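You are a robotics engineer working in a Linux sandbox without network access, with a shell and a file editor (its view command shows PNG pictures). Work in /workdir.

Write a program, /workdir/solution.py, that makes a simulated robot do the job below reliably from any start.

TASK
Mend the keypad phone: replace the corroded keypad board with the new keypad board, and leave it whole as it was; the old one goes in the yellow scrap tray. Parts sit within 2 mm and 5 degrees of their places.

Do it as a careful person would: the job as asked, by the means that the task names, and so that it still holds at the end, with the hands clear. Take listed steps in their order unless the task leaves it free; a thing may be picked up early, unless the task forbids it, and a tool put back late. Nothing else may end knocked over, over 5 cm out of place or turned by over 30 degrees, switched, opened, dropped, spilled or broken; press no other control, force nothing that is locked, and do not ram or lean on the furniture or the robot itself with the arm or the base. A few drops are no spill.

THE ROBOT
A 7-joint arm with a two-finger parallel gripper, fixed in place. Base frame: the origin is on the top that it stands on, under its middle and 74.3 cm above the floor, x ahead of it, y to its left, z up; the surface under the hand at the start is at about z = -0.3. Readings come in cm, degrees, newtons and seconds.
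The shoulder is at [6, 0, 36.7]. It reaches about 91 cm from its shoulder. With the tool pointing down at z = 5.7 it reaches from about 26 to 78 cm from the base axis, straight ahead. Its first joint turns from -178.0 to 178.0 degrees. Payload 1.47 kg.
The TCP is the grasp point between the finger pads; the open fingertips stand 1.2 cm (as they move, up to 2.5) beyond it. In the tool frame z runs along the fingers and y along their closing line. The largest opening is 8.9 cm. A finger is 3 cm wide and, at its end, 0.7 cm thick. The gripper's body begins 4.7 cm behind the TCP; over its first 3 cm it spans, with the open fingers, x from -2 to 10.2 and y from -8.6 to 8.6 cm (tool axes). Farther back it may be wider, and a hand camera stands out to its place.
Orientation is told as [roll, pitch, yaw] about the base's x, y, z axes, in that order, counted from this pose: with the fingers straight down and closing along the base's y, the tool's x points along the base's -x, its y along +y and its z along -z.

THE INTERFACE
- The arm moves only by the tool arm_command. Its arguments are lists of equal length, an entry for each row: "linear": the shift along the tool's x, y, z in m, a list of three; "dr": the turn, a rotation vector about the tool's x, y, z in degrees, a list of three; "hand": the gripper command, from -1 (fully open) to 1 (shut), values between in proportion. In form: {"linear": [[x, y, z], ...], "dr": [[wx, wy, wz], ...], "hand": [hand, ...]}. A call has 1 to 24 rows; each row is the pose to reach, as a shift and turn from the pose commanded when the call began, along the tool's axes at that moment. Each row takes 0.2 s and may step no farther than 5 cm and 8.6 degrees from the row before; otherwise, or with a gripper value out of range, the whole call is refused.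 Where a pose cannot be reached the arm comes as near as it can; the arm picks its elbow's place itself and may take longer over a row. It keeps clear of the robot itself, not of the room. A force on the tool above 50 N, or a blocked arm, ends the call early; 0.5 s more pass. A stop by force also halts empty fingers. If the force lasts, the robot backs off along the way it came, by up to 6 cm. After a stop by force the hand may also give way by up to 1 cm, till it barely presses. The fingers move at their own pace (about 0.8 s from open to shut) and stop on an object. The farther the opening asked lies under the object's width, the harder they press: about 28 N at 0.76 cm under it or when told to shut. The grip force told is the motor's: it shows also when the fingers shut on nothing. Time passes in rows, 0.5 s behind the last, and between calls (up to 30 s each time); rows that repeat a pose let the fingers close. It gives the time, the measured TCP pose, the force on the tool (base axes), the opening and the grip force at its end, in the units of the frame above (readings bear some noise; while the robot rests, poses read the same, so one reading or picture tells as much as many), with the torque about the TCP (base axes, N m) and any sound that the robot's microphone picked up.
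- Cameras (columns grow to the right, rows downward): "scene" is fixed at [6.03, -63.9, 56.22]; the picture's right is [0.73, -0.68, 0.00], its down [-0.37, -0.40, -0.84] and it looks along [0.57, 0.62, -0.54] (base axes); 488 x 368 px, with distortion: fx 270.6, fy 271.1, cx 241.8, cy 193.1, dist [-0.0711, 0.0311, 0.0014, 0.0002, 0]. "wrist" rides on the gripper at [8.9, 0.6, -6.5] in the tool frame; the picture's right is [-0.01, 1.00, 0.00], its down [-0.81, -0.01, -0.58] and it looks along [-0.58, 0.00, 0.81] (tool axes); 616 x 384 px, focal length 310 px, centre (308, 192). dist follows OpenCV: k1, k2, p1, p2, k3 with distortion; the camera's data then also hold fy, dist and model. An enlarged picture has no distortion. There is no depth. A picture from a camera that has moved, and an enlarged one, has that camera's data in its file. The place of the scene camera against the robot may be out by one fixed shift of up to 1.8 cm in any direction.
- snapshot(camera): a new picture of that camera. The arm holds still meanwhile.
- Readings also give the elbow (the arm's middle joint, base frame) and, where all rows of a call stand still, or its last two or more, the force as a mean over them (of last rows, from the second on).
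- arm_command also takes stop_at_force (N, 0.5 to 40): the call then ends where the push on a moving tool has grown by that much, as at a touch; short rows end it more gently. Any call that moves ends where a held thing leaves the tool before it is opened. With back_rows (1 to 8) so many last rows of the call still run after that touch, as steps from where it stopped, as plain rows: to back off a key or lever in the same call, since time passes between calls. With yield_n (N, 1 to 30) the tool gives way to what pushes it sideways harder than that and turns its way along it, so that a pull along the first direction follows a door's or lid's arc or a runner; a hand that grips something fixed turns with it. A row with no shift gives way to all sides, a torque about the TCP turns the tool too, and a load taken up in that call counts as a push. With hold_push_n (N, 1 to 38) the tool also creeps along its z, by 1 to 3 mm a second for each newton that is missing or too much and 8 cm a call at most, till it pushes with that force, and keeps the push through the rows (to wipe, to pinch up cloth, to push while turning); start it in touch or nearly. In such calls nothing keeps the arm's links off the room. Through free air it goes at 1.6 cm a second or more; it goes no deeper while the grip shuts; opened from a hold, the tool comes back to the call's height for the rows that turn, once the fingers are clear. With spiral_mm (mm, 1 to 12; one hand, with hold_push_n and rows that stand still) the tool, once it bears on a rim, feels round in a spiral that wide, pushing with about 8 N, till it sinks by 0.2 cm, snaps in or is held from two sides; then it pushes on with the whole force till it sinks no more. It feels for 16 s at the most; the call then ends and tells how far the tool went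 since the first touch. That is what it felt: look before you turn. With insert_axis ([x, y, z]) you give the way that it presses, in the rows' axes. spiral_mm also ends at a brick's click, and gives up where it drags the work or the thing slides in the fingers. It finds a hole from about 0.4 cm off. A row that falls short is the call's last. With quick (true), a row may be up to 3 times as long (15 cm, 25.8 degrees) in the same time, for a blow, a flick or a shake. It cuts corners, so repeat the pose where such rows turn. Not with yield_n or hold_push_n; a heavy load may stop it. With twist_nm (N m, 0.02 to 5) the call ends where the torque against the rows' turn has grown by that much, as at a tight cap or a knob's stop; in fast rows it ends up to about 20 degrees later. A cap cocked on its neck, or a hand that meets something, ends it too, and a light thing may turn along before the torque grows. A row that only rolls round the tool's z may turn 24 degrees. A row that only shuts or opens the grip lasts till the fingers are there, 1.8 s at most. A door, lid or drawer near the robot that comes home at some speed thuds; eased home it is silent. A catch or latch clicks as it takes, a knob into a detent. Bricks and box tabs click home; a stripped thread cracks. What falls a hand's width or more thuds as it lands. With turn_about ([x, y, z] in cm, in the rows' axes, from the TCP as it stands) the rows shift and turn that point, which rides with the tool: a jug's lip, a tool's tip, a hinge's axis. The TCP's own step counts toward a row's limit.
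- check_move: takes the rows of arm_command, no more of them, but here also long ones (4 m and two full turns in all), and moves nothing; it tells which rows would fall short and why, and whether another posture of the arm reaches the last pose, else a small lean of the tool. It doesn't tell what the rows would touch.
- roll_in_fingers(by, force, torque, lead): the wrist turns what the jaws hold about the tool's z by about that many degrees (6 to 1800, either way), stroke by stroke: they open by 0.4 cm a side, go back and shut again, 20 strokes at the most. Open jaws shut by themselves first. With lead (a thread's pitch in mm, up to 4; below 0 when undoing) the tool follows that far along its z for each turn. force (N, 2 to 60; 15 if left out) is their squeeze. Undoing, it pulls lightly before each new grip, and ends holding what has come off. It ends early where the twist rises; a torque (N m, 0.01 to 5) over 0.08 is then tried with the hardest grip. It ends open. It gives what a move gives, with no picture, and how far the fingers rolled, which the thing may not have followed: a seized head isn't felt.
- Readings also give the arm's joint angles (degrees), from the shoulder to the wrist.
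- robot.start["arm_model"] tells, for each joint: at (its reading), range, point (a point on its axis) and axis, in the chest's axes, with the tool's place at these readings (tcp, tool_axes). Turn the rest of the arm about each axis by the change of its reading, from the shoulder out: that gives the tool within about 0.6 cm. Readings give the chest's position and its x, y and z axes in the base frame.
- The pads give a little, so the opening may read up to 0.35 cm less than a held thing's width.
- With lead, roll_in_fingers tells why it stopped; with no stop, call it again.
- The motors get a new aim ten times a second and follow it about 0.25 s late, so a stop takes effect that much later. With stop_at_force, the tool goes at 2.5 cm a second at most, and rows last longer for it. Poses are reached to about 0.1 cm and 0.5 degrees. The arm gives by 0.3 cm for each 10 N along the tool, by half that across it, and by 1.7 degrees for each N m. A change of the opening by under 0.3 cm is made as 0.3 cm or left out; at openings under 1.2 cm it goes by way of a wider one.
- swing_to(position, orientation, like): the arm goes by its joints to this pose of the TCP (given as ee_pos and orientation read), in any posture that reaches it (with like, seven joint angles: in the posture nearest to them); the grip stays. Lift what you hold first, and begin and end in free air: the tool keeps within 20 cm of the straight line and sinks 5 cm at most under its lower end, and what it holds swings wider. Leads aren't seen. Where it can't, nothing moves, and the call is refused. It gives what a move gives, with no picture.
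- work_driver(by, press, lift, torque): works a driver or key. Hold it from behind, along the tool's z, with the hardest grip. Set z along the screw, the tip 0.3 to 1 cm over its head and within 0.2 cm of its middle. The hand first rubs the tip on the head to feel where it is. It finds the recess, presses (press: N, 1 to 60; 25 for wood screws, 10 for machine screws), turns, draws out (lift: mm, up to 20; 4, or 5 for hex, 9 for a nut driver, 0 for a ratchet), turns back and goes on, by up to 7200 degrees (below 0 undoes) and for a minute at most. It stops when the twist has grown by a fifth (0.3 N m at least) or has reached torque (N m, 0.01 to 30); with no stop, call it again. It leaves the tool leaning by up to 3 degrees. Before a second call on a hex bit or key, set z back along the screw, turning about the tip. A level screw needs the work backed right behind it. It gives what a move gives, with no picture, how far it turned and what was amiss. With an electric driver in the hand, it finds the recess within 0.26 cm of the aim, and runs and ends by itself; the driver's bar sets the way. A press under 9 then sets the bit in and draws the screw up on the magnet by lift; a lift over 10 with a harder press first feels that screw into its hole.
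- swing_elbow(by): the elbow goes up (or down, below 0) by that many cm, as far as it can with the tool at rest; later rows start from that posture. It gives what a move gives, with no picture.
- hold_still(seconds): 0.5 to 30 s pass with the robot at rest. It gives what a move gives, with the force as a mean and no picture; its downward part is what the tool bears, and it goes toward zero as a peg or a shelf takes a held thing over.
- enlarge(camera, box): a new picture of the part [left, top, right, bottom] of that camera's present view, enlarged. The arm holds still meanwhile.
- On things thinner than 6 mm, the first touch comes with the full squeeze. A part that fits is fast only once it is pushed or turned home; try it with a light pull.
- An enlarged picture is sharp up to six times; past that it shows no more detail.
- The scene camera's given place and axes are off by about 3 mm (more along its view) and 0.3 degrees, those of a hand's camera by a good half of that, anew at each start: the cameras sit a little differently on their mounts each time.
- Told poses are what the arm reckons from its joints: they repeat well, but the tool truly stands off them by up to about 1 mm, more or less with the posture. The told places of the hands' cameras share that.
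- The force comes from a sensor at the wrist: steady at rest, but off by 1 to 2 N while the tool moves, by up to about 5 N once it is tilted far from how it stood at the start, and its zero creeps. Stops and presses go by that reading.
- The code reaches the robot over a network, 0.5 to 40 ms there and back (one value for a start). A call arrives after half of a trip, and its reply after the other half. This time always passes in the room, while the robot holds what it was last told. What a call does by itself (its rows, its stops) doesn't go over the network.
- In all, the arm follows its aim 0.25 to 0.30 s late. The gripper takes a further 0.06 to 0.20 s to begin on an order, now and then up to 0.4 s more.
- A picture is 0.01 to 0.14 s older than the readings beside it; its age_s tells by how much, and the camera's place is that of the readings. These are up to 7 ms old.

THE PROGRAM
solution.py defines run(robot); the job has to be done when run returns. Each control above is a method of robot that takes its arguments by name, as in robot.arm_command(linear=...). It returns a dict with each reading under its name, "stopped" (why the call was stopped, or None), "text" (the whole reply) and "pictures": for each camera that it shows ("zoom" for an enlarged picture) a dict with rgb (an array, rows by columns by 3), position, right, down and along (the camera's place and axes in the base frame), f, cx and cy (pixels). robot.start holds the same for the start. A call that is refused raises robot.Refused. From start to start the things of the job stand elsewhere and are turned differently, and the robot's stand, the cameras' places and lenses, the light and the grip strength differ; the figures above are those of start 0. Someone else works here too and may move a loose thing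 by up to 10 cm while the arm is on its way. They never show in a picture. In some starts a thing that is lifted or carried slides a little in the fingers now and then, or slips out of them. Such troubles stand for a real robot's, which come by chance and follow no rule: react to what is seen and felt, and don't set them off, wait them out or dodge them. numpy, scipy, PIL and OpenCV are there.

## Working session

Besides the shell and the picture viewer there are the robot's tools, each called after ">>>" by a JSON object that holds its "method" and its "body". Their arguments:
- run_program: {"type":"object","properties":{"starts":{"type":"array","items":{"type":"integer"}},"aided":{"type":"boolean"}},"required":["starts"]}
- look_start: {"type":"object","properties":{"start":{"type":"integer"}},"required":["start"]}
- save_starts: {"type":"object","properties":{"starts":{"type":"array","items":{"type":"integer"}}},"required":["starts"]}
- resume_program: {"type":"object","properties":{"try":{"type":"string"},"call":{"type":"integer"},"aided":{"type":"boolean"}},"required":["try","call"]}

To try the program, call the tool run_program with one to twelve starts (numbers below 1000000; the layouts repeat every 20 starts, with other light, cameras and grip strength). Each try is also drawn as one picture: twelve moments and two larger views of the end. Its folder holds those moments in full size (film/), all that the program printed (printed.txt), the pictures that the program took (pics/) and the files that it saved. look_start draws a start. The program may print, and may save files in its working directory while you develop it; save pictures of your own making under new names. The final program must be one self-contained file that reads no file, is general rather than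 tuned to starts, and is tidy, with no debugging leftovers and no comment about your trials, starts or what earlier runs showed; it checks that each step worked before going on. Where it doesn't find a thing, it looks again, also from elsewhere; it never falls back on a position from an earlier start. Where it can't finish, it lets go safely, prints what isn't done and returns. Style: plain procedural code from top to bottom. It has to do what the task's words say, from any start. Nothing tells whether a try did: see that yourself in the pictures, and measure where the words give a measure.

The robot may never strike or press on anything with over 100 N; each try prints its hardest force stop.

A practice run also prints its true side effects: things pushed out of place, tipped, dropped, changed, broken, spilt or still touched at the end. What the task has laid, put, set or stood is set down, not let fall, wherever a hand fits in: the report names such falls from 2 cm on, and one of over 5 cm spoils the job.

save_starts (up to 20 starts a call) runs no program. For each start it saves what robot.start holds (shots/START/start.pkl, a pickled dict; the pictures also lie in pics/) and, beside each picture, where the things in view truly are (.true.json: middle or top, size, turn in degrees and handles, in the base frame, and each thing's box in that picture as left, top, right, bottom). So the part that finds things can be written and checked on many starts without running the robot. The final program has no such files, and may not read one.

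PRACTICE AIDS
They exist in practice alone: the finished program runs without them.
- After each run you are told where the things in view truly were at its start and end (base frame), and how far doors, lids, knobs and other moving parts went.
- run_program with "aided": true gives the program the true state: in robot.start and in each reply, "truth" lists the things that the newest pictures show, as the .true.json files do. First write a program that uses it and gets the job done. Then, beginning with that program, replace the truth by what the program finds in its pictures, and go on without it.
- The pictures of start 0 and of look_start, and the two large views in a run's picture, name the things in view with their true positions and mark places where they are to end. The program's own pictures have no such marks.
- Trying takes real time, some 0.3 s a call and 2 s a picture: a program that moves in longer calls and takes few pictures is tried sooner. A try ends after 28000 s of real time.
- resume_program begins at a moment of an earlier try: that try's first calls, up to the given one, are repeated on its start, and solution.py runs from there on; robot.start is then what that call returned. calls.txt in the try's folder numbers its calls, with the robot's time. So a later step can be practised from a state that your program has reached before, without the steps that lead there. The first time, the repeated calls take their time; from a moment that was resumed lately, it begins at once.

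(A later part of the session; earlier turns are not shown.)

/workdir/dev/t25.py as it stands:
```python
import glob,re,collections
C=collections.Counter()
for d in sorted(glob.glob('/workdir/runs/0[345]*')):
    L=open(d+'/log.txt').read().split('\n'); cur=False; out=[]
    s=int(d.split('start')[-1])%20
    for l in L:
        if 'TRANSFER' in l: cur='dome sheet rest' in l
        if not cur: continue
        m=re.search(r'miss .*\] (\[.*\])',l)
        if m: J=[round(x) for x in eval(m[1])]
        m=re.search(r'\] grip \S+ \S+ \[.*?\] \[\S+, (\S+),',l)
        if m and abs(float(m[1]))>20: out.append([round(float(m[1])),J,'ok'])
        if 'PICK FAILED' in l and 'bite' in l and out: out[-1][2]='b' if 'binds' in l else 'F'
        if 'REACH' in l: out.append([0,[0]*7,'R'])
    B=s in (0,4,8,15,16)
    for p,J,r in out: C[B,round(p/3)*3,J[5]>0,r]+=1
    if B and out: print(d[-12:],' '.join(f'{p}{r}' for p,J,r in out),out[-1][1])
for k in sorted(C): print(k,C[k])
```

>>> {"method": "run_program", "body": {"starts": [300,304,308,315,316,319,301,302,303,305,306,307], "aided": true}}

```text
start 300: the program ran to its end; ended at 1138 s after 841 calls; force stops 0; side effects: none; picture: runs/052_start300/film.png
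truly, at the start (base frame, cm): new keypad board middle [64.6, 26.2, 1.1], turned -6.0 degrees; rubber keymat middle [48.1, 23.6, 2.5], turned -6.0 degrees; red front shell middle [45.3, 23.8, 2.2], turned -6.0 degrees; yellow scrap tray top [52.1, 10.1, 0.1], turned 15.0 degrees; spare parts mat middle [26.5, 26.6, 0.2], turned -6.0 degrees; keypad phone leaflet middle [47.9, 49.7, 13.8], turned -6.0 degrees; link ribbon middle [8.1, 39.2, 1.1], turned -6.0 degrees; yellow scrap tray middle [52.1, 10.1, 0.8], turned 15.0 degrees; small parts mat middle [7.1, 28.5, 0.3], turned -6.0 degrees; circuit board mat middle [65.0, 29.5, 0.3], turned -6.0 degrees
truly, at the end (base frame, cm): rubber keymat middle [48.1, 23.5, 2.5], turned -6.0 degrees; red front shell middle [45.3, 23.8, 2.2], turned -6.0 degrees; corroded keypad board middle [52.3, 10.1, 0.3], turned 15.0 degrees; yellow scrap tray top [52.2, 10.1, 0.1], turned 15.0 degrees; yellow scrap tray middle [52.2, 10.1, 0.8], turned 15.0 degrees; circuit board mat middle [65.0, 29.5, 0.3], turned -6.0 degrees; keypad phone leaflet middle [47.9, 49.7, 13.8], turned -6.0 degrees; spare parts mat middle [26.5, 26.6, 0.2], turned -5.0 degrees
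The phone is mended and the corroded board is in the scrap tray.

start 304: the program ran to its end; ended at 1862 s after 1380 calls; force stops 0; side effects: none; picture: runs/052_start304/film.png
truly, at the start (base frame, cm): new keypad board middle [68.7, 28.7, 0.9], turned -1.0 degrees; rubber keymat middle [48.3, 24.7, 2.4], turned -1.0 degrees; red front shell middle [45.6, 24.7, 2.1], turned -1.0 degrees; yellow scrap tray top [60.2, 16.4, 0.0], turned 10.0 degrees; yellow scrap tray middle [60.2, 16.4, 0.6], turned 10.0 degrees
truly, at the end (base frame, cm): rubber keymat middle [48.3, 24.7, 2.3], turned -1.0 degrees; red front shell middle [45.6, 24.7, 2.1], turned -1.0 degrees; corroded keypad board middle [60.3, 16.4, 0.2], turned 11.0 degrees; yellow scrap tray top [60.2, 16.4, 0.0], turned 10.0 degrees; yellow scrap tray middle [60.2, 16.4, 0.6], turned 10.0 degrees; circuit board mat middle [68.8, 32.4, 0.2], turned -1.0 degrees; keypad phone leaflet middle [48.0, 52.2, 12.0], turned -1.0 degrees; spare parts mat middle [26.7, 26.1, 0.2], turned -1.0 degrees; camera bezel middle [12.2, 25.9, 1.0], turned -1.0 degrees; copper heat plate middle [12.6, 32.4, 0.9], turned -1.0 degrees
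The phone is mended and the corroded board is in the scrap tray.

start 308: the program ran to its end; ended at 1444 s after 1053 calls; force stops 0; side effects: none; picture: runs/052_start308/film.png
truly, at the start (base frame, cm): new keypad board middle [64.9, 32.1, 1.1], turned 8.0 degrees; rubber keymat middle [47.8, 26.5, 2.5], turned 3.0 degrees; red front shell middle [45.0, 26.4, 2.2], turned 3.0 degrees; yellow scrap tray top [63.7, 10.3, 0.0], turned 19.0 degrees; yellow scrap tray middle [63.7, 10.3, 0.7], turned 19.0 degrees
truly, at the end (base frame, cm): rubber keymat middle [47.8, 26.5, 2.5], turned 3.0 degrees; red front shell middle [45.0, 26.4, 2.2], turned 3.0 degrees; corroded keypad board middle [63.7, 10.4, 0.3], turned 19.0 degrees; yellow scrap tray top [63.7, 10.3, 0.0], turned 19.0 degrees; circuit board mat middle [64.5, 35.3, 0.3], turned 8.0 degrees; keypad phone leaflet middle [43.6, 53.1, 12.4], turned 2.0 degrees; yellow scrap tray middle [63.7, 10.3, 0.7], turned 19.0 degrees; spare parts mat middle [25.9, 26.5, 0.2], turned 3.0 degrees
The phone is mended and the corroded board is in the scrap tray.

start 315: the program ran to its end; ended at 1139 s after 859 calls; force stops 0; side effects: none; picture: runs/052_start315/film.png
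truly, at the start (base frame, cm): new keypad board middle [71.1, 22.1, 0.6], turned -3.0 degrees; rubber keymat middle [52.7, 21.5, 2.1], turned -7.0 degrees; red front shell middle [50.0, 21.8, 1.7], turned -7.0 degrees; yellow scrap tray top [69.0, 4.3, -0.4], turned -27.0 degrees; keypad phone leaflet middle [52.9, 48.4, 12.4], turned -8.0 degrees; spare parts mat middle [31.3, 25.0, -0.2], turned -7.0 degrees; camera bezel middle [17.5, 26.2, 0.5], turned -7.0 degrees; small parts mat middle [11.9, 27.2, -0.2], turned -7.0 degrees
truly, at the end (base frame, cm): rubber keymat middle [52.8, 21.4, 2.0], turned -6.0 degrees; red front shell middle [50.0, 21.8, 1.7], turned -7.0 degrees; corroded keypad board middle [69.0, 4.3, -0.2], turned -27.0 degrees; yellow scrap tray top [69.0, 4.3, -0.4], turned -27.0 degrees; circuit board mat middle [71.2, 25.8, -0.2], turned -3.0 degrees; keypad phone leaflet middle [52.9, 48.4, 12.4], turned -8.0 degrees; yellow scrap tray middle [69.0, 4.3, 0.3], turned -27.0 degrees; spare parts mat middle [31.3, 25.0, -0.2], turned -7.0 degrees; camera bezel middle [17.5, 26.2, 0.5], turned -7.0 degrees
The phone is mended and the corroded board is in the scrap tray.

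start 316: the program ran to its end; ended at 1278 s after 1015 calls; force stops 0; side effects: none; picture: runs/052_start316/film.png
truly, at the start (base frame, cm): new keypad board middle [72.5, -22.7, 0.8], turned -40.0 degrees; rubber keymat middle [60.1, -14.1, 2.2], turned -44.0 degrees; red front shell middle [58.2, -12.3, 1.9], turned -44.0 degrees; yellow scrap tray top [61.2, -33.5, -0.2], turned -42.0 degrees; spare parts mat middle [45.1, 1.5, 0.0], turned -44.0 degrees; camera bezel middle [34.8, 10.8, 0.6], turned -44.0 degrees; copper heat plate middle [39.2, 15.0, 0.6], turned -44.0 degrees; narrow cover plate middle [35.5, 18.5, 0.6], turned -44.0 degrees; small parts mat middle [31.0, 14.9, 0.0], turned -44.0 degrees; link ribbon middle [38.6, 23.0, 0.7], turned -44.0 degrees; wide cover plate middle [31.2, 22.6, 0.6], turned -44.0 degrees; charging board middle [26.7, 18.5, 0.7], turned -44.0 degrees; keypad phone leaflet middle [79.5, 4.6, 13.3], turned -45.0 degrees
truly, at the end (base frame, cm): rubber keymat middle [60.1, -14.1, 2.2], turned -43.0 degrees; red front shell middle [58.2, -12.3, 1.9], turned -43.0 degrees; corroded keypad board middle [61.4, -33.5, 0.0], turned -42.0 degrees; yellow scrap tray top [61.3, -33.5, -0.2], turned -42.0 degrees; circuit board mat middle [74.8, -20.0, 0.0], turned -40.0 degrees; yellow scrap tray middle [61.3, -33.5, 0.5], turned -42.0 degrees; keypad phone leaflet middle [79.5, 4.6, 13.3], turned -45.0 degrees; spare parts mat middle [45.1, 1.5, 0.0], turned -44.0 degrees
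The phone is mended and the corroded board is in the scrap tray.

start 319: the program ran to its end; ended at 1279 s after 997 calls; force stops 0; side effects: none; picture: runs/052_start319/film.png
truly, at the start (base frame, cm): new keypad board middle [31.7, -0.5, 1.2], turned -137.0 degrees; rubber keymat middle [42.9, 18.6, 2.8], turned -130.0 degrees; red front shell middle [44.8, 20.8, 2.4], turned -130.0 degrees; yellow scrap tray top [24.0, 25.1, 0.1], turned -165.0 degrees; yellow scrap tray middle [24.0, 25.1, 0.9], turned -165.0 degrees; spare parts mat middle [57.8, 34.8, 0.3], turned -130.0 degrees; vibration motor middle [60.3, 54.2, 1.1], turned -130.0 degrees
truly, at the end (base frame, cm): rubber keymat middle [43.0, 18.6, 2.8], turned -130.0 degrees; red front shell middle [44.8, 20.8, 2.4], turned -130.0 degrees; corroded keypad board middle [24.1, 25.1, 0.4], turned -164.0 degrees; yellow scrap tray top [24.0, 25.1, 0.1], turned -165.0 degrees; yellow scrap tray middle [24.0, 25.1, 0.9], turned -165.0 degrees; keypad phone leaflet middle [66.8, 5.3, 13.3], turned -131.0 degrees; circuit board mat middle [34.0, -2.9, 0.3], turned -137.0 degrees; spare parts mat middle [57.8, 34.8, 0.3], turned -130.0 degrees; camera bezel middle [66.3, 45.6, 1.1], turned -130.0 degrees; copper heat plate middle [70.8, 41.5, 1.0], turned -130.0 degrees
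The phone is mended and the corroded board is in the scrap tray.

start 301: the program ran to its end; ended at 3011 s after 2338 calls; force stops 0; side effects: none; picture: runs/052_start301/film.png
truly, at the start (base frame, cm): new keypad board middle [42.1, 1.3, 1.2], turned -133.0 degrees; rubber keymat middle [50.7, 17.9, 2.7], turned -128.0 degrees; red front shell middle [52.4, 20.2, 2.4], turned -128.0 degrees; yellow scrap tray top [35.1, 20.5, 0.1], turned -151.0 degrees; circuit board mat middle [44.7, -1.2, 0.4], turned -133.0 degrees; keypad phone leaflet middle [72.6, 2.3, 12.5], turned -129.0 degrees; yellow scrap tray middle [35.1, 20.5, 0.9], turned -151.0 degrees
truly, at the end (base frame, cm): rubber keymat middle [50.7, 17.9, 2.7], turned -128.0 degrees; red front shell middle [52.4, 20.2, 2.4], turned -128.0 degrees; corroded keypad board middle [35.2, 20.3, 0.4], turned -151.0 degrees; yellow scrap tray top [35.1, 20.5, 0.1], turned -151.0 degrees; yellow scrap tray middle [35.1, 20.5, 0.9], turned -151.0 degrees; circuit board mat middle [44.7, -1.2, 0.4], turned -133.0 degrees; keypad phone leaflet middle [72.6, 2.3, 12.5], turned -129.0 degrees; spare parts mat middle [65.0, 34.5, 0.4], turned -128.0 degrees
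The phone is mended and the corroded board is in the scrap tray.

start 302: the program ran to its end; ended at 1463 s after 1141 calls; force stops 0; side effects: none; picture: runs/052_start302/film.png
truly, at the start (base frame, cm): new keypad board middle [31.5, -3.5, 1.1], turned -141.0 degrees; rubber keymat middle [42.3, 10.9, 2.7], turned -138.0 degrees; red front shell middle [44.5, 12.9, 2.3], turned -138.0 degrees; yellow scrap tray top [22.1, 6.6, 0.0], turned -116.0 degrees; keypad phone leaflet middle [62.1, -6.6, 12.8], turned -139.0 degrees; circuit board mat middle [33.8, -6.4, 0.2], turned -141.0 degrees; yellow scrap tray middle [22.1, 6.6, 0.8], turned -116.0 degrees; spare parts mat middle [59.3, 24.7, 0.2], turned -138.0 degrees
truly, at the end (base frame, cm): rubber keymat middle [42.3, 10.9, 2.7], turned -139.0 degrees; red front shell middle [44.5, 12.9, 2.3], turned -138.0 degrees; corroded keypad board middle [22.0, 6.5, 0.3], turned -116.0 degrees; yellow scrap tray top [22.1, 6.6, 0.0], turned -117.0 degrees; circuit board mat middle [33.8, -6.4, 0.2], turned -141.0 degrees; yellow scrap tray middle [22.1, 6.6, 0.8], turned -117.0 degrees; keypad phone leaflet middle [62.1, -6.6, 12.8], turned -139.0 degrees; spare parts mat middle [59.3, 24.7, 0.2], turned -138.0 degrees; camera bezel middle [69.6, 34.4, 0.9], turned -138.0 degrees; copper heat plate middle [73.8, 29.2, 0.8], turned -138.0 degrees
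The phone is mended and the corroded board is in the scrap tray.

start 303: the program ran to its end; ended at 1279 s after 1054 calls; force stops 0; side effects: none; picture: runs/052_start303/film.png
truly, at the start (base frame, cm): new keypad board middle [35.0, 3.2, 1.0], turned -128.0 degrees; rubber keymat middle [44.7, 19.8, 2.4], turned -129.0 degrees; red front shell middle [46.4, 21.9, 2.0], turned -129.0 degrees; yellow scrap tray top [26.1, 23.4, -0.1], turned -117.0 degrees; spare parts mat middle [59.1, 36.1, 0.1], turned -129.0 degrees; yellow scrap tray middle [26.1, 23.4, 0.6], turned -117.0 degrees; selfie camera middle [63.5, 50.8, 1.0], turned -129.0 degrees; camera bezel middle [67.5, 47.2, 1.0], turned -129.0 degrees; vibration motor middle [61.1, 55.7, 1.0], turned -129.0 degrees; copper heat plate middle [72.1, 43.0, 0.9], turned -129.0 degrees
truly, at the end (base frame, cm): rubber keymat middle [44.7, 19.9, 2.3], turned -129.0 degrees; red front shell middle [46.4, 21.9, 2.0], turned -129.0 degrees; corroded keypad board middle [26.2, 23.4, 0.2], turned -117.0 degrees; yellow scrap tray top [26.1, 23.4, -0.1], turned -117.0 degrees; yellow scrap tray middle [26.1, 23.4, 0.6], turned -117.0 degrees; circuit board mat middle [38.0, 0.9, 0.2], turned -128.0 degrees; keypad phone leaflet middle [67.7, 4.7, 13.1], turned -129.0 degrees; spare parts mat middle [59.1, 36.1, 0.1], turned -129.0 degrees; camera bezel middle [67.5, 47.2, 1.0], turned -129.0 degrees; copper heat plate middle [72.1, 43.0, 0.9], turned -129.0 degrees; selfie camera middle [63.5, 50.8, 1.0], turned -129.0 degrees
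The phone is mended and the corroded board is in the scrap tray.

start 305: the program ran to its end; ended at 1327 s after 1063 calls; force stops 0; side effects: none; picture: runs/052_start305/film.png
truly, at the start (base frame, cm): new keypad board middle [36.7, 3.0, 1.2], turned -132.0 degrees; rubber keymat middle [47.5, 17.8, 2.4], turned -134.0 degrees; red front shell middle [49.3, 19.6, 2.1], turned -134.0 degrees; yellow scrap tray top [29.6, 29.8, 0.1], turned -161.0 degrees; yellow scrap tray middle [29.6, 29.8, 0.8], turned -161.0 degrees; circuit board mat middle [39.5, 0.5, 0.4], turned -132.0 degrees
truly, at the end (base frame, cm): rubber keymat middle [47.5, 17.8, 2.4], turned -134.0 degrees; red front shell middle [49.3, 19.6, 2.1], turned -134.0 degrees; corroded keypad board middle [29.6, 29.9, 0.3], turned -161.0 degrees; yellow scrap tray top [29.6, 29.8, 0.1], turned -161.0 degrees; circuit board mat middle [39.5, 0.5, 0.4], turned -132.0 degrees; keypad phone leaflet middle [70.3, 2.1, 13.8], turned -135.0 degrees; yellow scrap tray middle [29.6, 29.8, 0.8], turned -161.0 degrees; spare parts mat middle [63.3, 32.5, 0.4], turned -134.0 degrees; camera bezel middle [72.6, 42.7, 1.0], turned -134.0 degrees
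The phone is mended and the corroded board is in the scrap tray.

start 306: the program ran to its end; ended at 1648 s after 1270 calls; force stops 0; side effects: none; picture: runs/052_start306/film.png
truly, at the start (base frame, cm): new keypad board middle [26.8, -6.6, 1.1], turned -139.0 degrees; rubber keymat middle [38.6, 6.6, 2.4], turned -140.0 degrees; red front shell middle [40.6, 8.3, 2.1], turned -140.0 degrees; yellow scrap tray top [25.9, 10.2, 0.0], turned -137.0 degrees; spare parts mat middle [55.7, 19.9, 0.2], turned -140.0 degrees; yellow scrap tray middle [25.9, 10.2, 0.7], turned -137.0 degrees; vibration motor middle [60.9, 39.4, 1.0], turned -140.0 degrees; camera bezel middle [66.1, 29.3, 0.9], turned -140.0 degrees; small camera module middle [66.6, 37.2, 1.0], turned -140.0 degrees; copper heat plate middle [70.1, 24.1, 0.8], turned -140.0 degrees; loudspeaker box middle [70.4, 32.9, 1.0], turned -140.0 degrees; earpiece speaker middle [65.3, 43.2, 1.0], turned -140.0 degrees; small parts mat middle [70.6, 32.5, 0.2], turned -140.0 degrees
truly, at the end (base frame, cm): rubber keymat middle [38.6, 6.6, 2.4], turned -140.0 degrees; red front shell middle [40.6, 8.3, 2.1], turned -140.0 degrees; corroded keypad board middle [25.9, 10.2, 0.2], turned -137.0 degrees; yellow scrap tray top [25.9, 10.2, 0.0], turned -137.0 degrees; yellow scrap tray middle [25.9, 10.2, 0.7], turned -137.0 degrees; circuit board mat middle [29.1, -9.2, 0.2], turned -139.0 degrees; keypad phone leaflet middle [59.8, -10.9, 13.7], turned -140.0 degrees; spare parts mat middle [55.7, 19.9, 0.2], turned -140.0 degrees; camera bezel middle [66.1, 29.3, 0.9], turned -140.0 degrees; copper heat plate middle [70.1, 24.1, 0.8], turned -140.0 degrees
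The phone is mended and the corroded board is in the scrap tray.

start 307: the program ran to its end; ended at 1437 s after 1115 calls; force stops 0; side effects: none; picture: runs/052_start307/film.png
truly, at the start (base frame, cm): new keypad board middle [39.9, -6.3, 1.0], turned -127.0 degrees; rubber keymat middle [49.1, 9.8, 2.6], turned -132.0 degrees; red front shell middle [51.0, 11.9, 2.3], turned -132.0 degrees; yellow scrap tray top [34.5, 15.0, 0.0], turned 180.0 degrees; yellow scrap tray middle [34.5, 15.0, 0.8], turned 180.0 degrees; spare parts mat middle [64.4, 25.5, 0.2], turned -132.0 degrees; circuit board mat middle [42.9, -8.5, 0.2], turned -127.0 degrees; selfie camera middle [69.8, 40.5, 1.0], turned -132.0 degrees; camera bezel middle [73.7, 36.6, 0.9], turned -132.0 degrees
truly, at the end (base frame, cm): rubber keymat middle [49.1, 9.8, 2.6], turned -132.0 degrees; red front shell middle [51.0, 11.9, 2.3], turned -132.0 degrees; corroded keypad board middle [34.4, 14.9, 0.3], turned -180.0 degrees; yellow scrap tray top [34.5, 15.0, 0.0], turned 180.0 degrees; yellow scrap tray middle [34.5, 15.0, 0.8], turned 180.0 degrees; circuit board mat middle [42.9, -8.5, 0.2], turned -127.0 degrees; keypad phone leaflet middle [72.0, -6.0, 13.6], turned -131.0 degrees; spare parts mat middle [64.4, 25.5, 0.2], turned -132.0 degrees; camera bezel middle [73.7, 36.6, 0.9], turned -132.0 degrees; copper heat plate middle [78.3, 32.2, 0.9], turned -132.0 degrees
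The phone is mended and the corroded board is in the scrap tray.
```

```bash
cd /workdir; dev/S 052; python dev/t25.py 2>&1 | tail -40; cp -r src dev/src_v4
```

```text
052_start300 fron>1 keym>1 dome>2 disp>1 earp>1 old>1 new<1 earp<1 disp<1 dome<1 keym<1 fron<1 P12:0.13 P20:0.12 P28:0.00 | The phone is mended and the corroded board i
052_start301 fron>1 keym>1 dome>2 disp>1 earp>1 old>1 new<1 earp<1 disp<1 UP dome<28 keym<1 fron<1 P12:0.09 P20:0.08 P28:-0.03 | The phone is mended and the corroded board i
052_start302 fron>1 keym>1 dome>2 disp>1 earp>1 old>1 REACH new<1 earp<1 disp<1 dome<4 keym<1 fron<1 P12:0.09 P20:0.11 P28:-0.01 | The phone is mended and the corroded board i
052_start303 fron>1 keym>1 dome>2 disp>1 earp>1 old>1 new<1 SLIP SOUGHT ROLL ROLL earp<5 disp<1 dome<1 keym<1 fron<1 P12:0.16 P20:0.17 P28:0.04 | The phone is mended and the corroded board i
052_start304 REACH fron>1 keym>1 b UNSEEN dome>5 disp>1 earp>1 old>1 REACH REACH REACH new<2 earp<1 disp<3 dome<1 keym<5 fron<1 P12:0.12 P20:0.12 P28:0.00 | The phone is mended and the corroded board i
052_start305 fron>1 keym>1 dome>3 disp>1 earp>1 old>1 new<1 earp<1 disp<1 dome<1 keym<2 disp<1 fron<1 P12:0.11 P20:0.09 P28:-0.02 | The phone is mended and the corroded board i
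052_start306 REACH fron>1 keym>1 b b dome>6 disp>1 earp>1 old>1 new<1 earp<1 disp<1 REACH REACH BLK REACH REACH BLK dome<4 keym<2 fron<1 P12:0.13 P20:0.12 P28:0.01 | The phone is mended and the corroded board i
052_start307 fron>1 keym>1 dome>2 disp>1 earp>1 old>1 new<1 earp<1 disp<1 dome<5 keym<1 fron<1 P12:0.13 P20:0.14 P28:0.01 | The phone is mended and the corroded board i
052_start308 REACH fron>1 keym>1 dome>3 disp>1 SLIP earp>1 old>1 REACH REACH REACH REACH SOUGHT REACH SLIP SOUGHT new<3 earp<1 disp<1 dome<1 keym<1 fron<1 P12:0.09 P20:0.09 P28:-0.03 | The phone is mended and the corroded board i
052_start315 fron>1 keym>1 dome>2 disp>1 earp>1 old>1 new<1 earp<1 disp<1 dome<1 keym<1 fron<1 P12:0.09 P20:0.08 P28:0.10 P35:-0.01 | The phone is mended and the corroded board i
052_start316 REACH fron>1 keym>1 dome>2 disp>1 earp>1 old>1 REACH new<1 earp<1 disp<1 dome<1 keym<1 fron<1 P12:0.13 P20:0.02 | The phone is mended and the corroded board i
052_start319 fron>1 keym>1 dome>3 disp>1 earp>1 old>1 new<1 earp<1 disp<1 dome<1 keym<1 fron<1 P12:0.11 P20:0.13 P28:0.00 | The phone is mended and the corroded board i
s/042_start4 60b [35, 66, 19, 127, 47, -81, -4]
s/042_start8 60ok [34, 67, 20, 127, 44, -82, -6]
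s/048_start0 51ok [20, 65, 34, 128, 50, -79, -16]
/048_start16 60ok [-44, 93, 56, 110, 22, -93, -51]
s/048_start4 60F 60ok [36, 66, 18, 127, 47, -80, -3]
/049_start16 30F 60ok [-42, 92, 54, 110, 23, -93, -49]
s/049_start4 30F 30ok [41, 42, 9, 128, 69, -30, -24]
s/049_start8 30F 30ok [45, 41, 6, 129, 65, -28, -21]
050_start200 30F 60ok [37, 66, 18, 126, 53, -80, -2]
050_start204 30F 60b 60F 51ok [106, 77, -55, 143, -4, -33, 92]
050_start208 30F 30ok [45, 41, 5, 129, 65, -27, -21]
051_start215 30F 60ok 0R 0R 27ok [38, 45, 19, 135, 71, -38, -13]
051_start216 30F 60b 30F 30F 60ok 58ok [10, 69, 17, 122, 68, -76, 2]
051_start220 30F 30F 0R 0R 30F 0R 30F 0R 0R 30F 30F 60ok [36, 67, 19, 125, 53, -81, -2]
052_start300 60ok [47, 63, 9, 128, 55, -73, 5]
052_start304 60b 60F 60F 60ok [114, 87, -51, 143, 14, -31, 90]
052_start308 60F 51ok [102, 73, -50, 143, 5, -38, 77]
052_start315 60ok [24, 69, 23, 122, 43, -82, -10]
052_start316 60ok [18, 65, -11, 120, 51, -54, 11]
(False, 27, True, 'ok') 1
(False, 33, False, 'ok') 1
(False, 39, False, 'ok') 1
(False, 48, False, 'F') 1
(False, 48, False, 'ok') 1
(False, 51, False, 'b') 1
(False, 60, False, 'F') 7
(False, 60, False, 'b') 2
(False, 60, False, 'ok') 26
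(False, 60, True, 'F') 5
(False, 60, True, 'b') 1
(False, 60, True, 'ok') 4
(True, 0, False, 'R') 7
(True, 27, False, 'ok') 1
(True, 30, False, 'F') 16
(True, 30, False, 'ok') 3
(True, 51, False, 'ok') 3
(True, 57, False, 'ok') 1
(True, 60, False, 'F') 5
(True, 60, False, 'b') 4
(True, 60, False, 'ok') 14
```

```bash
cd /workdir; bash dev/L 052_start301 'TRANSFER|FAILED|SOUGHT|STOPPED|lean|DRAG|ROLL|UNSEEN|UNWIND' | head -80
```

```text
[84|26] TRANSFER front shell rest 0 [18.767 -8.362 .969 .433 -.001 -.] False
[122|31] TRANSFER front shell rest 1 [-.035 -.054 .013 -.062 . -.] True
[131|34] TRANSFER keymat rest 0 [25.645 -.658 1.474 .432 -. -.] False
[183|42] TRANSFER keymat rest 1 [-.027 .005 -.015 -.042 -. .] True
[192|45] TRANSFER dome sheet rest 0 [17.609 -.652 1.373 .505 . -.] False
[194|45] lean 60.0 [-23.0, 38.4, 38.0, 142.6, 3.0, -15.9, -51.0]
[250|54] TRANSFER dome sheet rest 1 [13.421 -.721 1.736 .467 -. -.] False
[288|59] TRANSFER dome sheet rest 2 [-.02 .014 -.008 .974 . -.] True
[297|62] TRANSFER display rest 0 [2.931 12.489 2.607 .04 . -.] False
[326|67] TRANSFER display rest 1 [.058 .041 -.024 .137 -. -.] True
[335|70] TRANSFER earpiece rest 0 [.202 7.504 2.588 -.113 -. -.] False
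[368|75] TRANSFER earpiece rest 1 [-.057 -.016 -.009 .253 . .] True
[386|80] TRANSFER old board rest 0 [-15.075 8.43 2.096 23.408 . -.] False
[431|87] TRANSFER old board rest 1 [-.043 -.052 .025 .432 -. .] True
[440|90] TRANSFER new board seat 0 [21.21 3.406 -1.196 -5.288 . -.] False
[490|95] TRANSFER new board seat 1 [-.039 -.012 .007 .056 . -.] True
[499|98] TRANSFER earpiece seat 0 [-.209 -7.506 -2.639 .056 . -.] False
[533|103] TRANSFER earpiece seat 1 [-.001 -.018 .016 .186 . -.] True
[543|106] TRANSFER new board seat 0 [-.057 -.019 .015 -.017 -. -.] True
[552|109] TRANSFER display seat 0 [-2.866 -12.443 -2.661 .151 -. -.] False
[584|114] TRANSFER display seat 1 [.059 -.009 -.028 -.085 -. -.] True
[593|117] TRANSFER new board seat 0 [-.055 -.015 .021 -.097 . -.] True
[602|120] TRANSFER dome sheet seat 0 [-17.556 .779 -1.427 .559 -. -.] False
[645|125] TRANSFER dome sheet seat 1 [-.17 -.016 .163 -.369 4.759 -.789] False
[647|125] lean 60.0 [-20.7, 37.8, 33.5, 142.2, -8.3, -16.1, -40.1]
[710|134] TRANSFER dome sheet seat 2 [-4.15 -.072 .324 .102 -. -.] False
[763|142] TRANSFER dome sheet seat 3 [-.113 -.006 .129 -.237 4.549 -.559] False
[765|142] lean 60.0 [-22.8, 38.4, 37.2, 142.3, .2, -15.5, -48.2]
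[844|151] TRANSFER dome sheet seat 4 [-4.184 -.139 .323 .487 . -.] False
[883|156] TRANSFER dome sheet seat 5 [-.144 .007 .161 .231 4.903 -.204] False
[885|156] lean 60.0 [-23.8, 39.2, 41.0, 141.9, 12.6, -15.7, -59.9]
[957|165] TRANSFER dome sheet seat 6 [-4.161 -.083 .321 -.419 -. -.] False
[1008|173] TRANSFER dome sheet seat 7 [-.051 .135 .111 -.715 4.449 -.577] False
[1010|173] lean 60.0 [-26.2, 41.1, 45.8, 141.1, 25.7, -16.8, -71.7]
[1066|182] TRANSFER dome sheet seat 8 [-4.191 -.143 .333 -.33 . -.] False
[1114|187] TRANSFER dome sheet seat 9 [-.182 -.004 .163 -.246 4.918 -.866] False
[1116|187] lean 60.0 [-28.0, 43.8, 51.6, 138.2, 45.0, -17.8, -90.7]
[1166|196] TRANSFER dome sheet seat 10 [-4.163 -.172 .325 .268 -. -.] False
[1214|204] TRANSFER dome sheet seat 11 [-.202 -.01 .15 .317 4.881 -.147] False
[1216|204] lean 60.0 [-33.4, 52.0, 61.1, 132.2, 68.7, -23.8, -118.8]
[1280|213] TRANSFER dome sheet seat 12 [-4.134 -.134 .316 -.029 -. -.] False
[1312|214] PICK FAILED dome sheet 
[1324|217] TRANSFER dome sheet seat 13 [-4.053 -.172 .303 .114 -. .] False
[1361|222] TRANSFER dome sheet seat 14 [-.163 -.002 .16 .351 4.851 -.515] False
[1363|222] lean 60.0 [.4, 31.6, 23.9, 126.4, 111.1, 4.2, -144.4]
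[1445|234] TRANSFER dome sheet seat 15 [-4.226 .053 .302 .194 -. -.] False
[1483|239] TRANSFER dome sheet seat 16 [-.15 .163 .149 -.088 5.028 -.631] False
[1485|239] lean 60.0 [10.2, 29.8, 13.6, 127.7, 106.3, 8.7, -136.1]
[1545|248] TRANSFER dome sheet seat 17 [-4.269 .042 .323 -1.813 -. .] False
[1588|253] TRANSFER dome sheet seat 18 [-.089 -.001 .158 .363 4.997 -.217] False
[1590|253] lean 60.0 [7.4, 30.0, 16.5, 127.7, 108.0, 8.0, -139.3]
[1652|265] TRANSFER dome sheet seat 19 [-4.29 .103 .332 -.498 -. -.] False
[1686|270] TRANSFER dome sheet seat 20 [-.11 .071 .119 .371 4.749 -.224] False
[1688|270] lean 60.0 [9.6, 29.8, 14.2, 127.8, 107.6, 8.7, -137.8]
[1728|275] PICK FAILED dome sheet bite 
[1741|278] TRANSFER dome sheet seat 21 [.047 .12 -.048 .82 -. -.] False
[1746|278] lean 60.0 [-23.4, 38.5, 36.9, 142.4, -2.0, -15.5, -48.0]
[1782|281] PICK FAILED dome sheet bite 
[1794|284] TRANSFER dome sheet seat 22 [.074 .158 .251 1.086 3.905 2.403] False
[1796|284] lean 60.0 [-25.0, 39.2, 39.3, 142.1, 3.1, -14.7, -53.0]
[1869|296] TRANSFER dome sheet seat 23 [-4.194 -.148 .344 .184 . .] False
[1905|301] TRANSFER dome sheet seat 24 [-.157 .115 .111 .154 4.644 -.052] False
[1907|301] lean 60.0 [-25.4, 40.2, 43.5, 141.2, 18.8, -15.3, -66.0]
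[1979|310] TRANSFER dome sheet seat 25 [-4.099 -.181 .322 .43 . -.] False
[2022|315] TRANSFER dome sheet seat 26 [-.133 -.009 .12 .126 4.713 -.026] False
[2024|315] lean 60.0 [-27.1, 42.1, 48.6, 139.8, 34.8, -16.7, -81.0]
[2099|327] TRANSFER dome sheet seat 27 [-4.11 -.099 .308 .279 -. -.] False
[2156|332] TRANSFER dome sheet seat 28 [.009 -.016 -.001 .203 . .] True
[2165|335] TRANSFER keymat seat 0 [-25.595 .826 -1.557 -.395 -. -.] False
[2200|340] TRANSFER keymat seat 1 [.013 .03 -.013 -.114 . -.] True
[2218|346] TRANSFER earpiece seat 0 [.017 .017 . .161 . .] True
[2227|349] TRANSFER display seat 0 [.054 .057 -.046 -.021 . .] True
[2236|352] TRANSFER keymat seat 0 [.041 .031 -.03 -.083 -. -.] True
[2246|355] TRANSFER front shell seat 0 [-18.692 8.504 -.977 -.594 -.001 .] False
[2277|360] TRANSFER front shell seat 1 [.014 .017 .042 .198 -.001 .] True
```

```bash
cd /workdir; bash dev/L 052_start301 | awk -F'[][|]' '$2>=584 && $2<=900' | cut -c1-200 | head -90
```

```text
[584|114] measure display 3 [.059 -.009 -.057 -.085] .82 free [.056 -.01 -.052 -.107 .022 -.422] .83 bow .0
[584|114] LOCATE display [.059 -.009 -.057 -.085 -. -.] .82 True .4
[584|114] TRUE small display [53.7, 21.8, 2.5] [4.3, 3.5, .4] -128.0 0 [2.3, 2.7]
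[584|114] TRANSFER display seat 1 [.059 -.009 -.028 -.085 -. -.] True
[593|117] measure new board 3 [.002 .003 .012 -.08] .75 free [.002 .004 .017 -.083 .109 -.24] .75 bow .0
[593|117] LOCATE new board [.002 .003 .012 -.08 .001 .] .75 True .3
[593|117] TRUE new keypad board [52.5, 20.2, 2.5] [10.8, 4.1, .5] -128.0 0 [2.2, 2.7]
[593|117] TRUE corroded keypad board [35.2, 20.3, .4] [10.8, 4.1, .5] -151.0 0 [.1, .6]
[593|117] TRANSFER new board seat 0 [-.055 -.015 .021 -.097 . -.] True
[602|120] measure dome sheet 3 [.004 .011 -.02 -.012] .69 free [.001 .012 -.014 -.073 -.061 -.449] .7 bow .0
[602|120] LOCATE dome sheet [.004 .011 -.02 -.012 -. -.] .69 True .1
[602|120] TRUE white dome sheet [62.1, 31.3, 1.0] [4.8, 3.9, .1] -128.0 0 [1.0, 1.1]
[602|120] TRANSFER dome sheet seat 0 [-17.556 .779 -1.427 .559 -. -.] False
[612|120] rehearsed 2 3.858 3.84
[621|120] miss [-.023 -.02 . .071 . -.2] [22.3, 58.9, 9.3, 78.4, -11.2, 43.7, -17.5]
[622|120] grip .103 .000 [62.12, 31.47, 3.16] [-.2, .0, -127.2] F [-.6, .1, .8] gap 3.84 grip .0 []
[625|121] measure dome sheet 1 [.02 .001 . .157] .76 free [.134 .003 -.105 .073 -.84 -.25] .81 bow .36
[625|121] below .15
[625|121] up [62.1, 31.43, 4.25] [-.2, .0, -127.2] F [-.9, -.1, .6] gap 3.84 grip .4 []
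[625|121] TRUE white dome sheet [62.1, 31.3, 2.3] [4.8, 3.9, .1] -128.0 0 [2.0, 2.5]
[629|122] measure dome sheet 1 [-.005 .026 . .047] .74 free [.119 .031 -.113 -.003 -.957 -.119] .8 bow .36
[629|122] below .23
[632|122] hover [-.009 -.016 .719 .131 -.157 -.] [11.5, 32.9, 9.4, 124.7, -12.2, 22.6, -21.7]
[633|122] down [50.84, 18.18, 4.87] [.0, .8, -127.7] F [-.9, .1, .6] gap 3.84 grip .1 []
[634|122] at [-.015 -.008 .159 .131 -.157 -.]
[645|125] measure dome sheet 3 [-.142 -.009 .1 -1.24] .34 free [-.17 -.016 .163 -.369 4.759 -.789] .7 bow .0
[645|125] LOCATE dome sheet [-.17 -.016 .163 -.369 4.759 -.789] .7 True .1
[645|125] TRUE white dome sheet [50.8, 18.0, 2.6] [4.8, 3.9, .1] -128.0 5 [2.3, 2.8]
[645|125] TRANSFER dome sheet seat 1 [-.17 -.016 .163 -.369 4.759 -.789] False
[647|125] lean 60.0 [-20.7, 37.8, 33.5, 142.2, -8.3, -16.1, -40.1]
[651|126] measure dome sheet 1 [-.012 .115 . .038] .63 free [-.007 .115 .135 -.075 .697 1.405] .92 bow .0
[655|126] top .165
[661|126] rehearsed 1 3.858 3.84
[672|126] miss [-.019 -.011 .008 . -.2 .1] [-45.3, 72.2, 35.1, 140.1, -42.0, -41.8, -51.4]
[673|126] grip .103 .010 [50.08, 17.07, 5.03] [.1, 59.8, -128.2] F [-.4, .3, -1.3] gap 3.84 grip .0 []
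[675|127] measure display 1 [-.077 .115 . -.086] .63 free [-.031 .117 .122 -.135 .319 -.243] .89 bow .0
[678|128] measure display 1 [-.005 -.013 -. .005] .84 free [-.014 -.014 -.017 -.008 .024 .026] .84 bow .0
[681|129] measure display 1 [.006 -.02 . .083] .85 free [.013 -.019 .015 .099 .055 -.101] .84 bow .0
[684|130] measure dome sheet 1 [.007 .013 . -.08] .55 free [.013 .003 .11 -.119 -.299 -.674] .69 bow .42
[684|130] below .21
[684|130] up [50.1, 17.07, 6.18] [.0, 59.8, -128.2] F [-.3, .2, -1.3] gap 3.84 grip .2 []
[684|130] TRUE white dome sheet [50.8, 18.0, 3.9] [4.8, 3.9, .1] -128.0 5 [3.6, 4.3]
[687|131] measure dome sheet 1 [.002 .025 -. -.072] .63 free [-.017 .036 .089 -.029 3.526 1.608] .67 bow .42
[687|131] below .17
[697|131] hover [.025 -.013 .761 -.102 -.141 -.114] [-35.9, 66.0, 38.0, 137.7, -30.3, -39.1, -48.5]
[698|131] down [52.63, 20.46, 5.4] [-.2, 55.2, -128.0] F [-.4, .2, -1.1] gap 3.84 grip .7 []
[699|131] at [-.003 -.009 .201 -.102 -.141 -.114]
[710|134] measure dome sheet 3 [.024 -.085 -.037 .005] .77 free [.019 -.083 -.029 -.055 .007 -.474] .79 bow .0
[710|134] LOCATE dome sheet [.024 -.085 -.037 .005 -. -.] .77 True .1
[710|134] TRUE white dome sheet [53.2, 21.2, 2.8] [4.8, 3.9, .1] -128.0 0 [2.7, 2.8]
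[710|134] TRANSFER dome sheet seat 2 [-4.15 -.072 .324 .102 -. -.] False
[720|134] rehearsed 2 3.858 3.84
[724|134] miss [-.001 -.01 -.01 -.172 .1 .] [19.7, 37.6, 4.4, 116.0, -5.8, 26.5, -23.7]
[725|134] grip .063 -.020 [53.22, 21.38, 4.89] [.0, .1, -127.9] F [-.8, -.2, .8] gap 3.88 grip .1 []
[728|135] measure dome sheet 1 [-.051 .014 -. .086] .75 free [.091 .019 -.133 -.042 -.922 -.24] .83 bow .3
[728|135] below .18
[728|135] up [53.22, 21.35, 5.98] [.0, .1, -127.9] F [-.7, -.2, .4] gap 3.88 grip .1 []
[728|135] TRUE white dome sheet [53.2, 21.2, 4.0] [4.8, 3.9, .1] -128.0 0 [3.8, 4.2]
[731|136] measure dome sheet 1 [-. .029 -. .248] .79 free [.009 .028 -.009 .094 -.056 -.302] .8 bow .3
[731|136] below .19
[740|136] hover [-.014 -.022 .73 -.068 -.122 -.1] [16.4, 32.4, 4.9, 125.1, -5.6, 22.0, -26.3]
[741|136] down [50.75, 18.08, 4.82] [-.1, .9, -127.9] F [-.5, -.2, .4] gap 3.88 grip .5 []
[742|136] at [-.013 -.008 .15 -.068 -.122 -.1]
[754|139] measure display 3 [-.042 -.02 .03 .088] .74 free [-.033 -.02 .029 .143 .558 .039] .77 bow .0
[754|139] CHECK [.015 -.035 -.005 .084 . .] .74
[763|142] measure dome sheet 3 [-.071 . .066 -1.297] .35 free [-.113 -.006 .129 -.237 4.549 -.559] .7 bow .0
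[763|142] LOCATE dome sheet [-.113 -.006 .129 -.237 4.549 -.559] .7 True .1
[763|142] TRUE white dome sheet [50.8, 18.0, 2.6] [4.8, 3.9, .1] -128.0 5 [2.3, 2.8]
[763|142] TRANSFER dome sheet seat 3 [-.113 -.006 .129 -.237 4.549 -.559] False
[765|142] lean 60.0 [-22.8, 38.4, 37.2, 142.3, .2, -15.5, -48.2]
[769|143] measure dome sheet 1 [-.017 .143 . .255] .6 free [-.012 .143 .145 .06 .811 1.195] .89 bow .0
[773|143] top .145
[782|143] rehearsed 2 3.858 3.88
[804|143] miss [.013 -.002 .003 -.067 -.1 .015] [-52.1, 76.5, 40.5, 141.8, -35.7, -37.3, -62.5]
[805|143] grip .063 -.010 [50.08, 16.99, 4.99] [-.1, 59.9, -128.2] F [.0, .4, -.7] gap 3.88 grip .1 []
[807|144] measure display 1 [-.095 .122 . -.069] .71 free [-.057 .123 .1 -.123 .258 -.21] .91 bow .0
[810|145] measure display 1 [.042 .012 . -.003] .91 free [.053 .013 .024 .025 -.019 .027] .9 bow .0
[813|146] measure display 1 [.005 -.008 . -.018] .9 free [.013 -.007 .019 -.014 .07 .036] .9 bow .0
[816|147] measure dome sheet 1 [.087 .02 -. .059] .67 free [.106 .017 .03 -.042 -4.725 -.129] .78 bow .24
[816|147] below .15
[816|147] up [50.08, 16.97, 6.14] [-.1, 59.9, -128.2] F [.2, .5, -.8] gap 3.88 grip .3 []
[816|147] TRUE white dome sheet [50.7, 17.9, 3.7] [4.8, 3.9, .1] -128.0 0 [3.5, 3.8]
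[819|148] measure dome sheet 1 [-. .024 . .005] .74 free [-.009 .024 .015 .043 1.968 -.099] .8 bow .24
[819|148] below .19
[831|148] hover [.03 .022 .751 .063 -.208 .106] [-43.8, 73.5, 44.3, 138.5, -26.1, -37.1, -61.6]
[832|148] down [52.6, 20.4, 5.36] [.2, 57.9, -127.5] F [-.2, .3, -.7] gap 3.88 grip .4 []
[833|148] at [.015 .01 .161 .063 -.208 .106]
[844|151] measure dome sheet 3 [-.01 -.152 -.04 .389] .78 free [-.014 -.151 -.033 .329 .075 -.471] .79 bow .0
[844|151] LOCATE dome sheet [-.01 -.152 -.04 .389 . -.] .78 True .1
[844|151] TRUE white dome sheet [53.2, 21.3, 2.8] [4.8, 3.9, .1] -128.0 0 [2.7, 2.8]
```

```bash
cd /workdir; bash dev/L 052_start301 | awk -F'[][|]' '$2>=900 && $2<=2160' | grep -vE 'below|display|rehears|lean|top|miss' | awk '/TRANSFER/{p=($0~/\[-4\./)} p||/TRANSFER/' | grep -vE 'LOCATE| up ' | cut -c1-150 | tail -75; bash dev/L 052_start301 'CAL|TRUE white' | head -3
```

```text
[1344|218] TRUE white dome sheet [53.1, 21.3, 4.0] [4.8, 3.9, .1] -128.0 0 [3.8, 4.2]
[1347|219] measure dome sheet 1 [.004 .031 . .243] .79 free [. .028 .002 .062 .017 -.429] .81 bow .3
[1348|219] hover [.007 . .739 .031 -.023 .] [43.0, 34.4, -19.0, 124.0, 27.3, 24.6, -50.0]
[1349|219] down [50.81, 18.15, 4.89] [.0, .9, -127.8] F [-1.4, .2, -.5] gap 3.88 grip .2 []
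[1350|219] at [.005 -.014 .169 .031 -.023 .]
[1361|222] measure dome sheet 3 [-.133 .01 .071 -.339] .36 free [-.163 -.002 .16 .351 4.851 -.515] .78 bow .0
[1361|222] TRUE white dome sheet [50.8, 18.1, 2.6] [4.8, 3.9, .1] -128.0 5 [2.3, 2.9]
[1361|222] TRANSFER dome sheet seat 14 [-.163 -.002 .16 .351 4.851 -.515] False
[1445|234] TRANSFER dome sheet seat 15 [-4.226 .053 .302 .194 -. -.] False
[1457|234] grip .103 -.019 [53.38, 21.35, 4.87] [-.1, .2, -127.8] F [-1.0, .4, -.2] gap 3.84 grip .7 []
[1460|235] measure dome sheet 1 [-.014 .028 . -.02] .69 free [.165 .035 -.164 -.05 -1.217 -.164] .78 bow .36
[1460|235] TRUE white dome sheet [53.3, 21.3, 4.0] [4.8, 3.9, .1] -128.0 0 [3.8, 4.2]
[1463|236] measure dome sheet 1 [. .03 -. .11] .79 free [.01 .03 -.009 .094 -.073 -.028] .79 bow .36
[1470|236] hover [.017 -.004 .746 .038 -.217 -.3] [45.9, 35.2, -21.9, 123.6, 31.8, 25.7, -53.4]
[1471|236] down [50.84, 18.1, 4.91] [-.3, 1.2, -127.9] F [-1.2, .6, -.4] gap 3.84 grip .4 []
[1472|236] at [.028 .03 .176 .038 -.217 -.3]
[1483|239] measure dome sheet 3 [-.098 .168 .047 -.496] .34 free [-.15 .163 .149 -.088 5.028 -.631] .68 bow .0
[1483|239] TRUE white dome sheet [50.9, 18.0, 2.6] [4.8, 3.9, .1] -128.0 5 [2.3, 2.9]
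[1483|239] TRANSFER dome sheet seat 16 [-.15 .163 .149 -.088 5.028 -.631] False
[1545|248] TRANSFER dome sheet seat 17 [-4.269 .042 .323 -1.813 -. .] False
[1560|248] grip .063 -.020 [53.39, 21.41, 4.89] [-.1, .0, -129.5] F [-1.3, .5, -.1] gap 3.88 grip .6 []
[1563|249] measure dome sheet 1 [-.013 .016 -. .476] .73 free [.121 .019 -.125 .125 -.677 -.514] .81 bow .3
[1563|249] TRUE white dome sheet [53.4, 21.3, 4.0] [4.8, 3.9, .1] -130.0 0 [3.8, 4.2]
[1566|250] measure dome sheet 1 [-.002 .031 -. .209] .8 free [.003 .03 -.005 . -.033 -.419] .81 bow .3
[1575|250] hover [.015 -.007 .747 .131 -.177 .] [46.9, 35.5, -22.8, 123.3, 31.1, 26.2, -52.6]
[1576|250] down [50.77, 18.12, 4.89] [.0, .5, -127.7] F [-1.2, .4, .0] gap 3.88 grip .4 []
[1577|250] at [.041 -.025 .197 .131 -.177 .]
[1588|253] measure dome sheet 3 [-.885 -.01 .109 .418] .38 free [-.089 -.001 .158 .363 4.997 -.217] .64 bow .0
[1588|253] TRUE white dome sheet [50.7, 18.0, 2.6] [4.8, 3.9, .1] -128.0 5 [2.3, 2.8]
[1588|253] TRANSFER dome sheet seat 18 [-.089 -.001 .158 .363 4.997 -.217] False
[1652|265] TRANSFER dome sheet seat 19 [-4.29 .103 .332 -.498 -. -.] False
[1665|265] grip .103 .002 [53.48, 21.38, 4.92] [.1, .2, -128.2] F [-1.1, .4, -.1] gap 3.84 grip .5 []
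[1668|266] measure dome sheet 1 [-.01 .051 -. .707] .66 free [.167 .052 -.162 .136 -1.048 -1.007] .77 bow .36
[1668|266] TRUE white dome sheet [53.4, 21.3, 4.0] [4.8, 3.9, .1] -128.0 1 [3.8, 4.2]
[1671|267] measure dome sheet 1 [.001 .035 -. .504] .69 free [.015 .029 -.013 .056 -.046 -1.081] .78 bow .36
[1673|267] hover [.017 .021 .727 -.272 .052 .1] [46.3, 35.1, -22.1, 123.9, 31.8, 25.1, -52.9]
[1674|267] down [50.83, 18.14, 4.91] [.1, 1.3, -128.1] F [-1.1, .5, .0] gap 3.84 grip .4 []
[1675|267] at [.017 .021 .167 -.272 .052 .1]
[1686|270] measure dome sheet 3 [-.091 .077 .121 .414] .36 free [-.11 .071 .119 .371 4.749 -.224] .76 bow .0
[1686|270] TRUE white dome sheet [50.8, 18.0, 2.6] [4.8, 3.9, .1] -128.0 5 [2.3, 2.8]
[1686|270] TRANSFER dome sheet seat 20 [-.11 .071 .119 .371 4.749 -.224] False
[1741|278] TRANSFER dome sheet seat 21 [.047 .12 -.048 .82 -. -.] False
[1794|284] TRANSFER dome sheet seat 22 [.074 .158 .251 1.086 3.905 2.403] False
[1869|296] TRANSFER dome sheet seat 23 [-4.194 -.148 .344 .184 . .] False
[1881|296] grip .103 .020 [53.19, 21.48, 4.95] [-.1, -.2, -127.8] F [-.7, -.6, -.1] gap 3.84 grip .5 []
[1884|297] measure dome sheet 1 [-.026 .001 -. .094] .72 free [.16 .006 -.172 -.011 -1.082 -.245] .79 bow .36
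[1884|297] TRUE white dome sheet [53.1, 21.3, 4.0] [4.8, 3.9, .1] -128.0 0 [3.8, 4.2]
[1887|298] measure dome sheet 1 [. .03 -. .179] .79 free [.009 .03 -.008 .085 -.052 -.16] .79 bow .36
[1892|298] hover [-.012 -.004 .759 .029 .017 .1] [26.2, 32.3, -3.7, 125.0, 6.3, 22.1, -34.9]
[1893|298] down [50.84, 18.17, 4.87] [.1, .9, -127.8] F [-1.0, -.6, -.3] gap 3.84 grip .5 []
[1894|298] at [-.024 .012 .099 .029 .017 .1]
[1905|301] measure dome sheet 3 [-.129 .118 .079 -.479] .38 free [-.157 .115 .111 .154 4.644 -.052] .82 bow .0
[1905|301] TRUE white dome sheet [50.9, 18.0, 2.6] [4.8, 3.9, .1] -128.0 5 [2.3, 2.9]
[1905|301] TRANSFER dome sheet seat 24 [-.157 .115 .111 .154 4.644 -.052] False
[1979|310] TRANSFER dome sheet seat 25 [-4.099 -.181 .322 .43 . -.] False
[2002|310] grip .103 -.009 [53.09, 21.43, 4.9] [.2, .0, -127.4] F [-.9, -.4, .1] gap 3.84 grip .2 []
[2005|311] measure dome sheet 1 [-.048 -.004 -. .027] .7 free [.156 .006 -.187 .051 -1.035 -.082] .77 bow .36
[2005|311] TRUE white dome sheet [53.1, 21.3, 4.0] [4.8, 3.9, .1] -128.0 0 [3.8, 4.2]
[2008|312] measure dome sheet 1 [-.001 .032 -. .148] .76 free [.006 .031 -.007 .014 .001 -.284] .77 bow .36
[2009|312] hover [-.005 -.01 .702 -.069 -.035 -.] [33.2, 32.8, -10.0, 124.8, 15.4, 22.6, -41.5]
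[2010|312] down [50.77, 18.16, 4.92] [.0, 1.0, -127.9] F [-.8, -.5, .1] gap 3.84 grip .1 []
[2011|312] at [.014 -.034 .172 -.069 -.035 -.]
[2022|315] measure dome sheet 3 [-.128 -.001 .129 -.188] .35 free [-.133 -.009 .12 .126 4.713 -.026] .72 bow .0
[2022|315] TRUE white dome sheet [50.8, 18.1, 2.6] [4.8, 3.9, .1] -128.0 5 [2.3, 2.9]
[2022|315] TRANSFER dome sheet seat 26 [-.133 -.009 .12 .126 4.713 -.026] False
[2099|327] TRANSFER dome sheet seat 27 [-4.11 -.099 .308 .279 -. -.] False
[2127|327] grip .033 -.015 [53.16, 21.36, 4.88] [-.1, -.2, -127.4] F [-1.2, -.7, .3] gap 3.91 grip .5 []
[2130|328] measure dome sheet 1 [-.032 .003 -. .23] .67 free [.039 .009 -.063 .116 -.864 .541] .69 bow .24
[2130|328] TRUE white dome sheet [53.2, 21.2, 4.0] [4.8, 3.9, .1] -128.0 1 [3.8, 4.1]
[2133|329] measure dome sheet 1 [.003 .023 -. -.] .67 free [.048 .029 -.038 .036 -.75 .746] .69 bow .24
[2143|329] hover [.01 -.001 .788 -.17 -. -.1] [40.6, 34.3, -17.0, 123.6, 22.8, 25.2, -46.4]
[2145|329] at [-.034 -.01 .138 -.17 -. -.1]
[2156|332] measure dome sheet 3 [.009 -.016 -.002 .203] .62 free [.014 -.019 -.009 .321 .481 .412] .64 bow .0
[2156|332] TRUE white dome sheet [50.7, 17.9, 2.4] [4.8, 3.9, .1] -128.0 0 [2.3, 2.5]
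[2156|332] TRANSFER dome sheet seat 28 [.009 -.016 -.001 .203 . .] True
[41|11] CAL [52.467 20.252 2.014 -127.733 .08 .118] 1.037743443788311 [.108 -.033 -.093 -.059 -.12 -.301] touch -.12472987375414624
[192|45] TRUE white dome sheet [50.7, 17.9, 2.4] [4.8, 3.9, .1] -128.0 0 [2.3, 2.4]
[233|50] TRUE white dome sheet [50.7, 17.9, 3.7] [4.8, 3.9, .1] -128.0 0 [3.4, 3.9]
```

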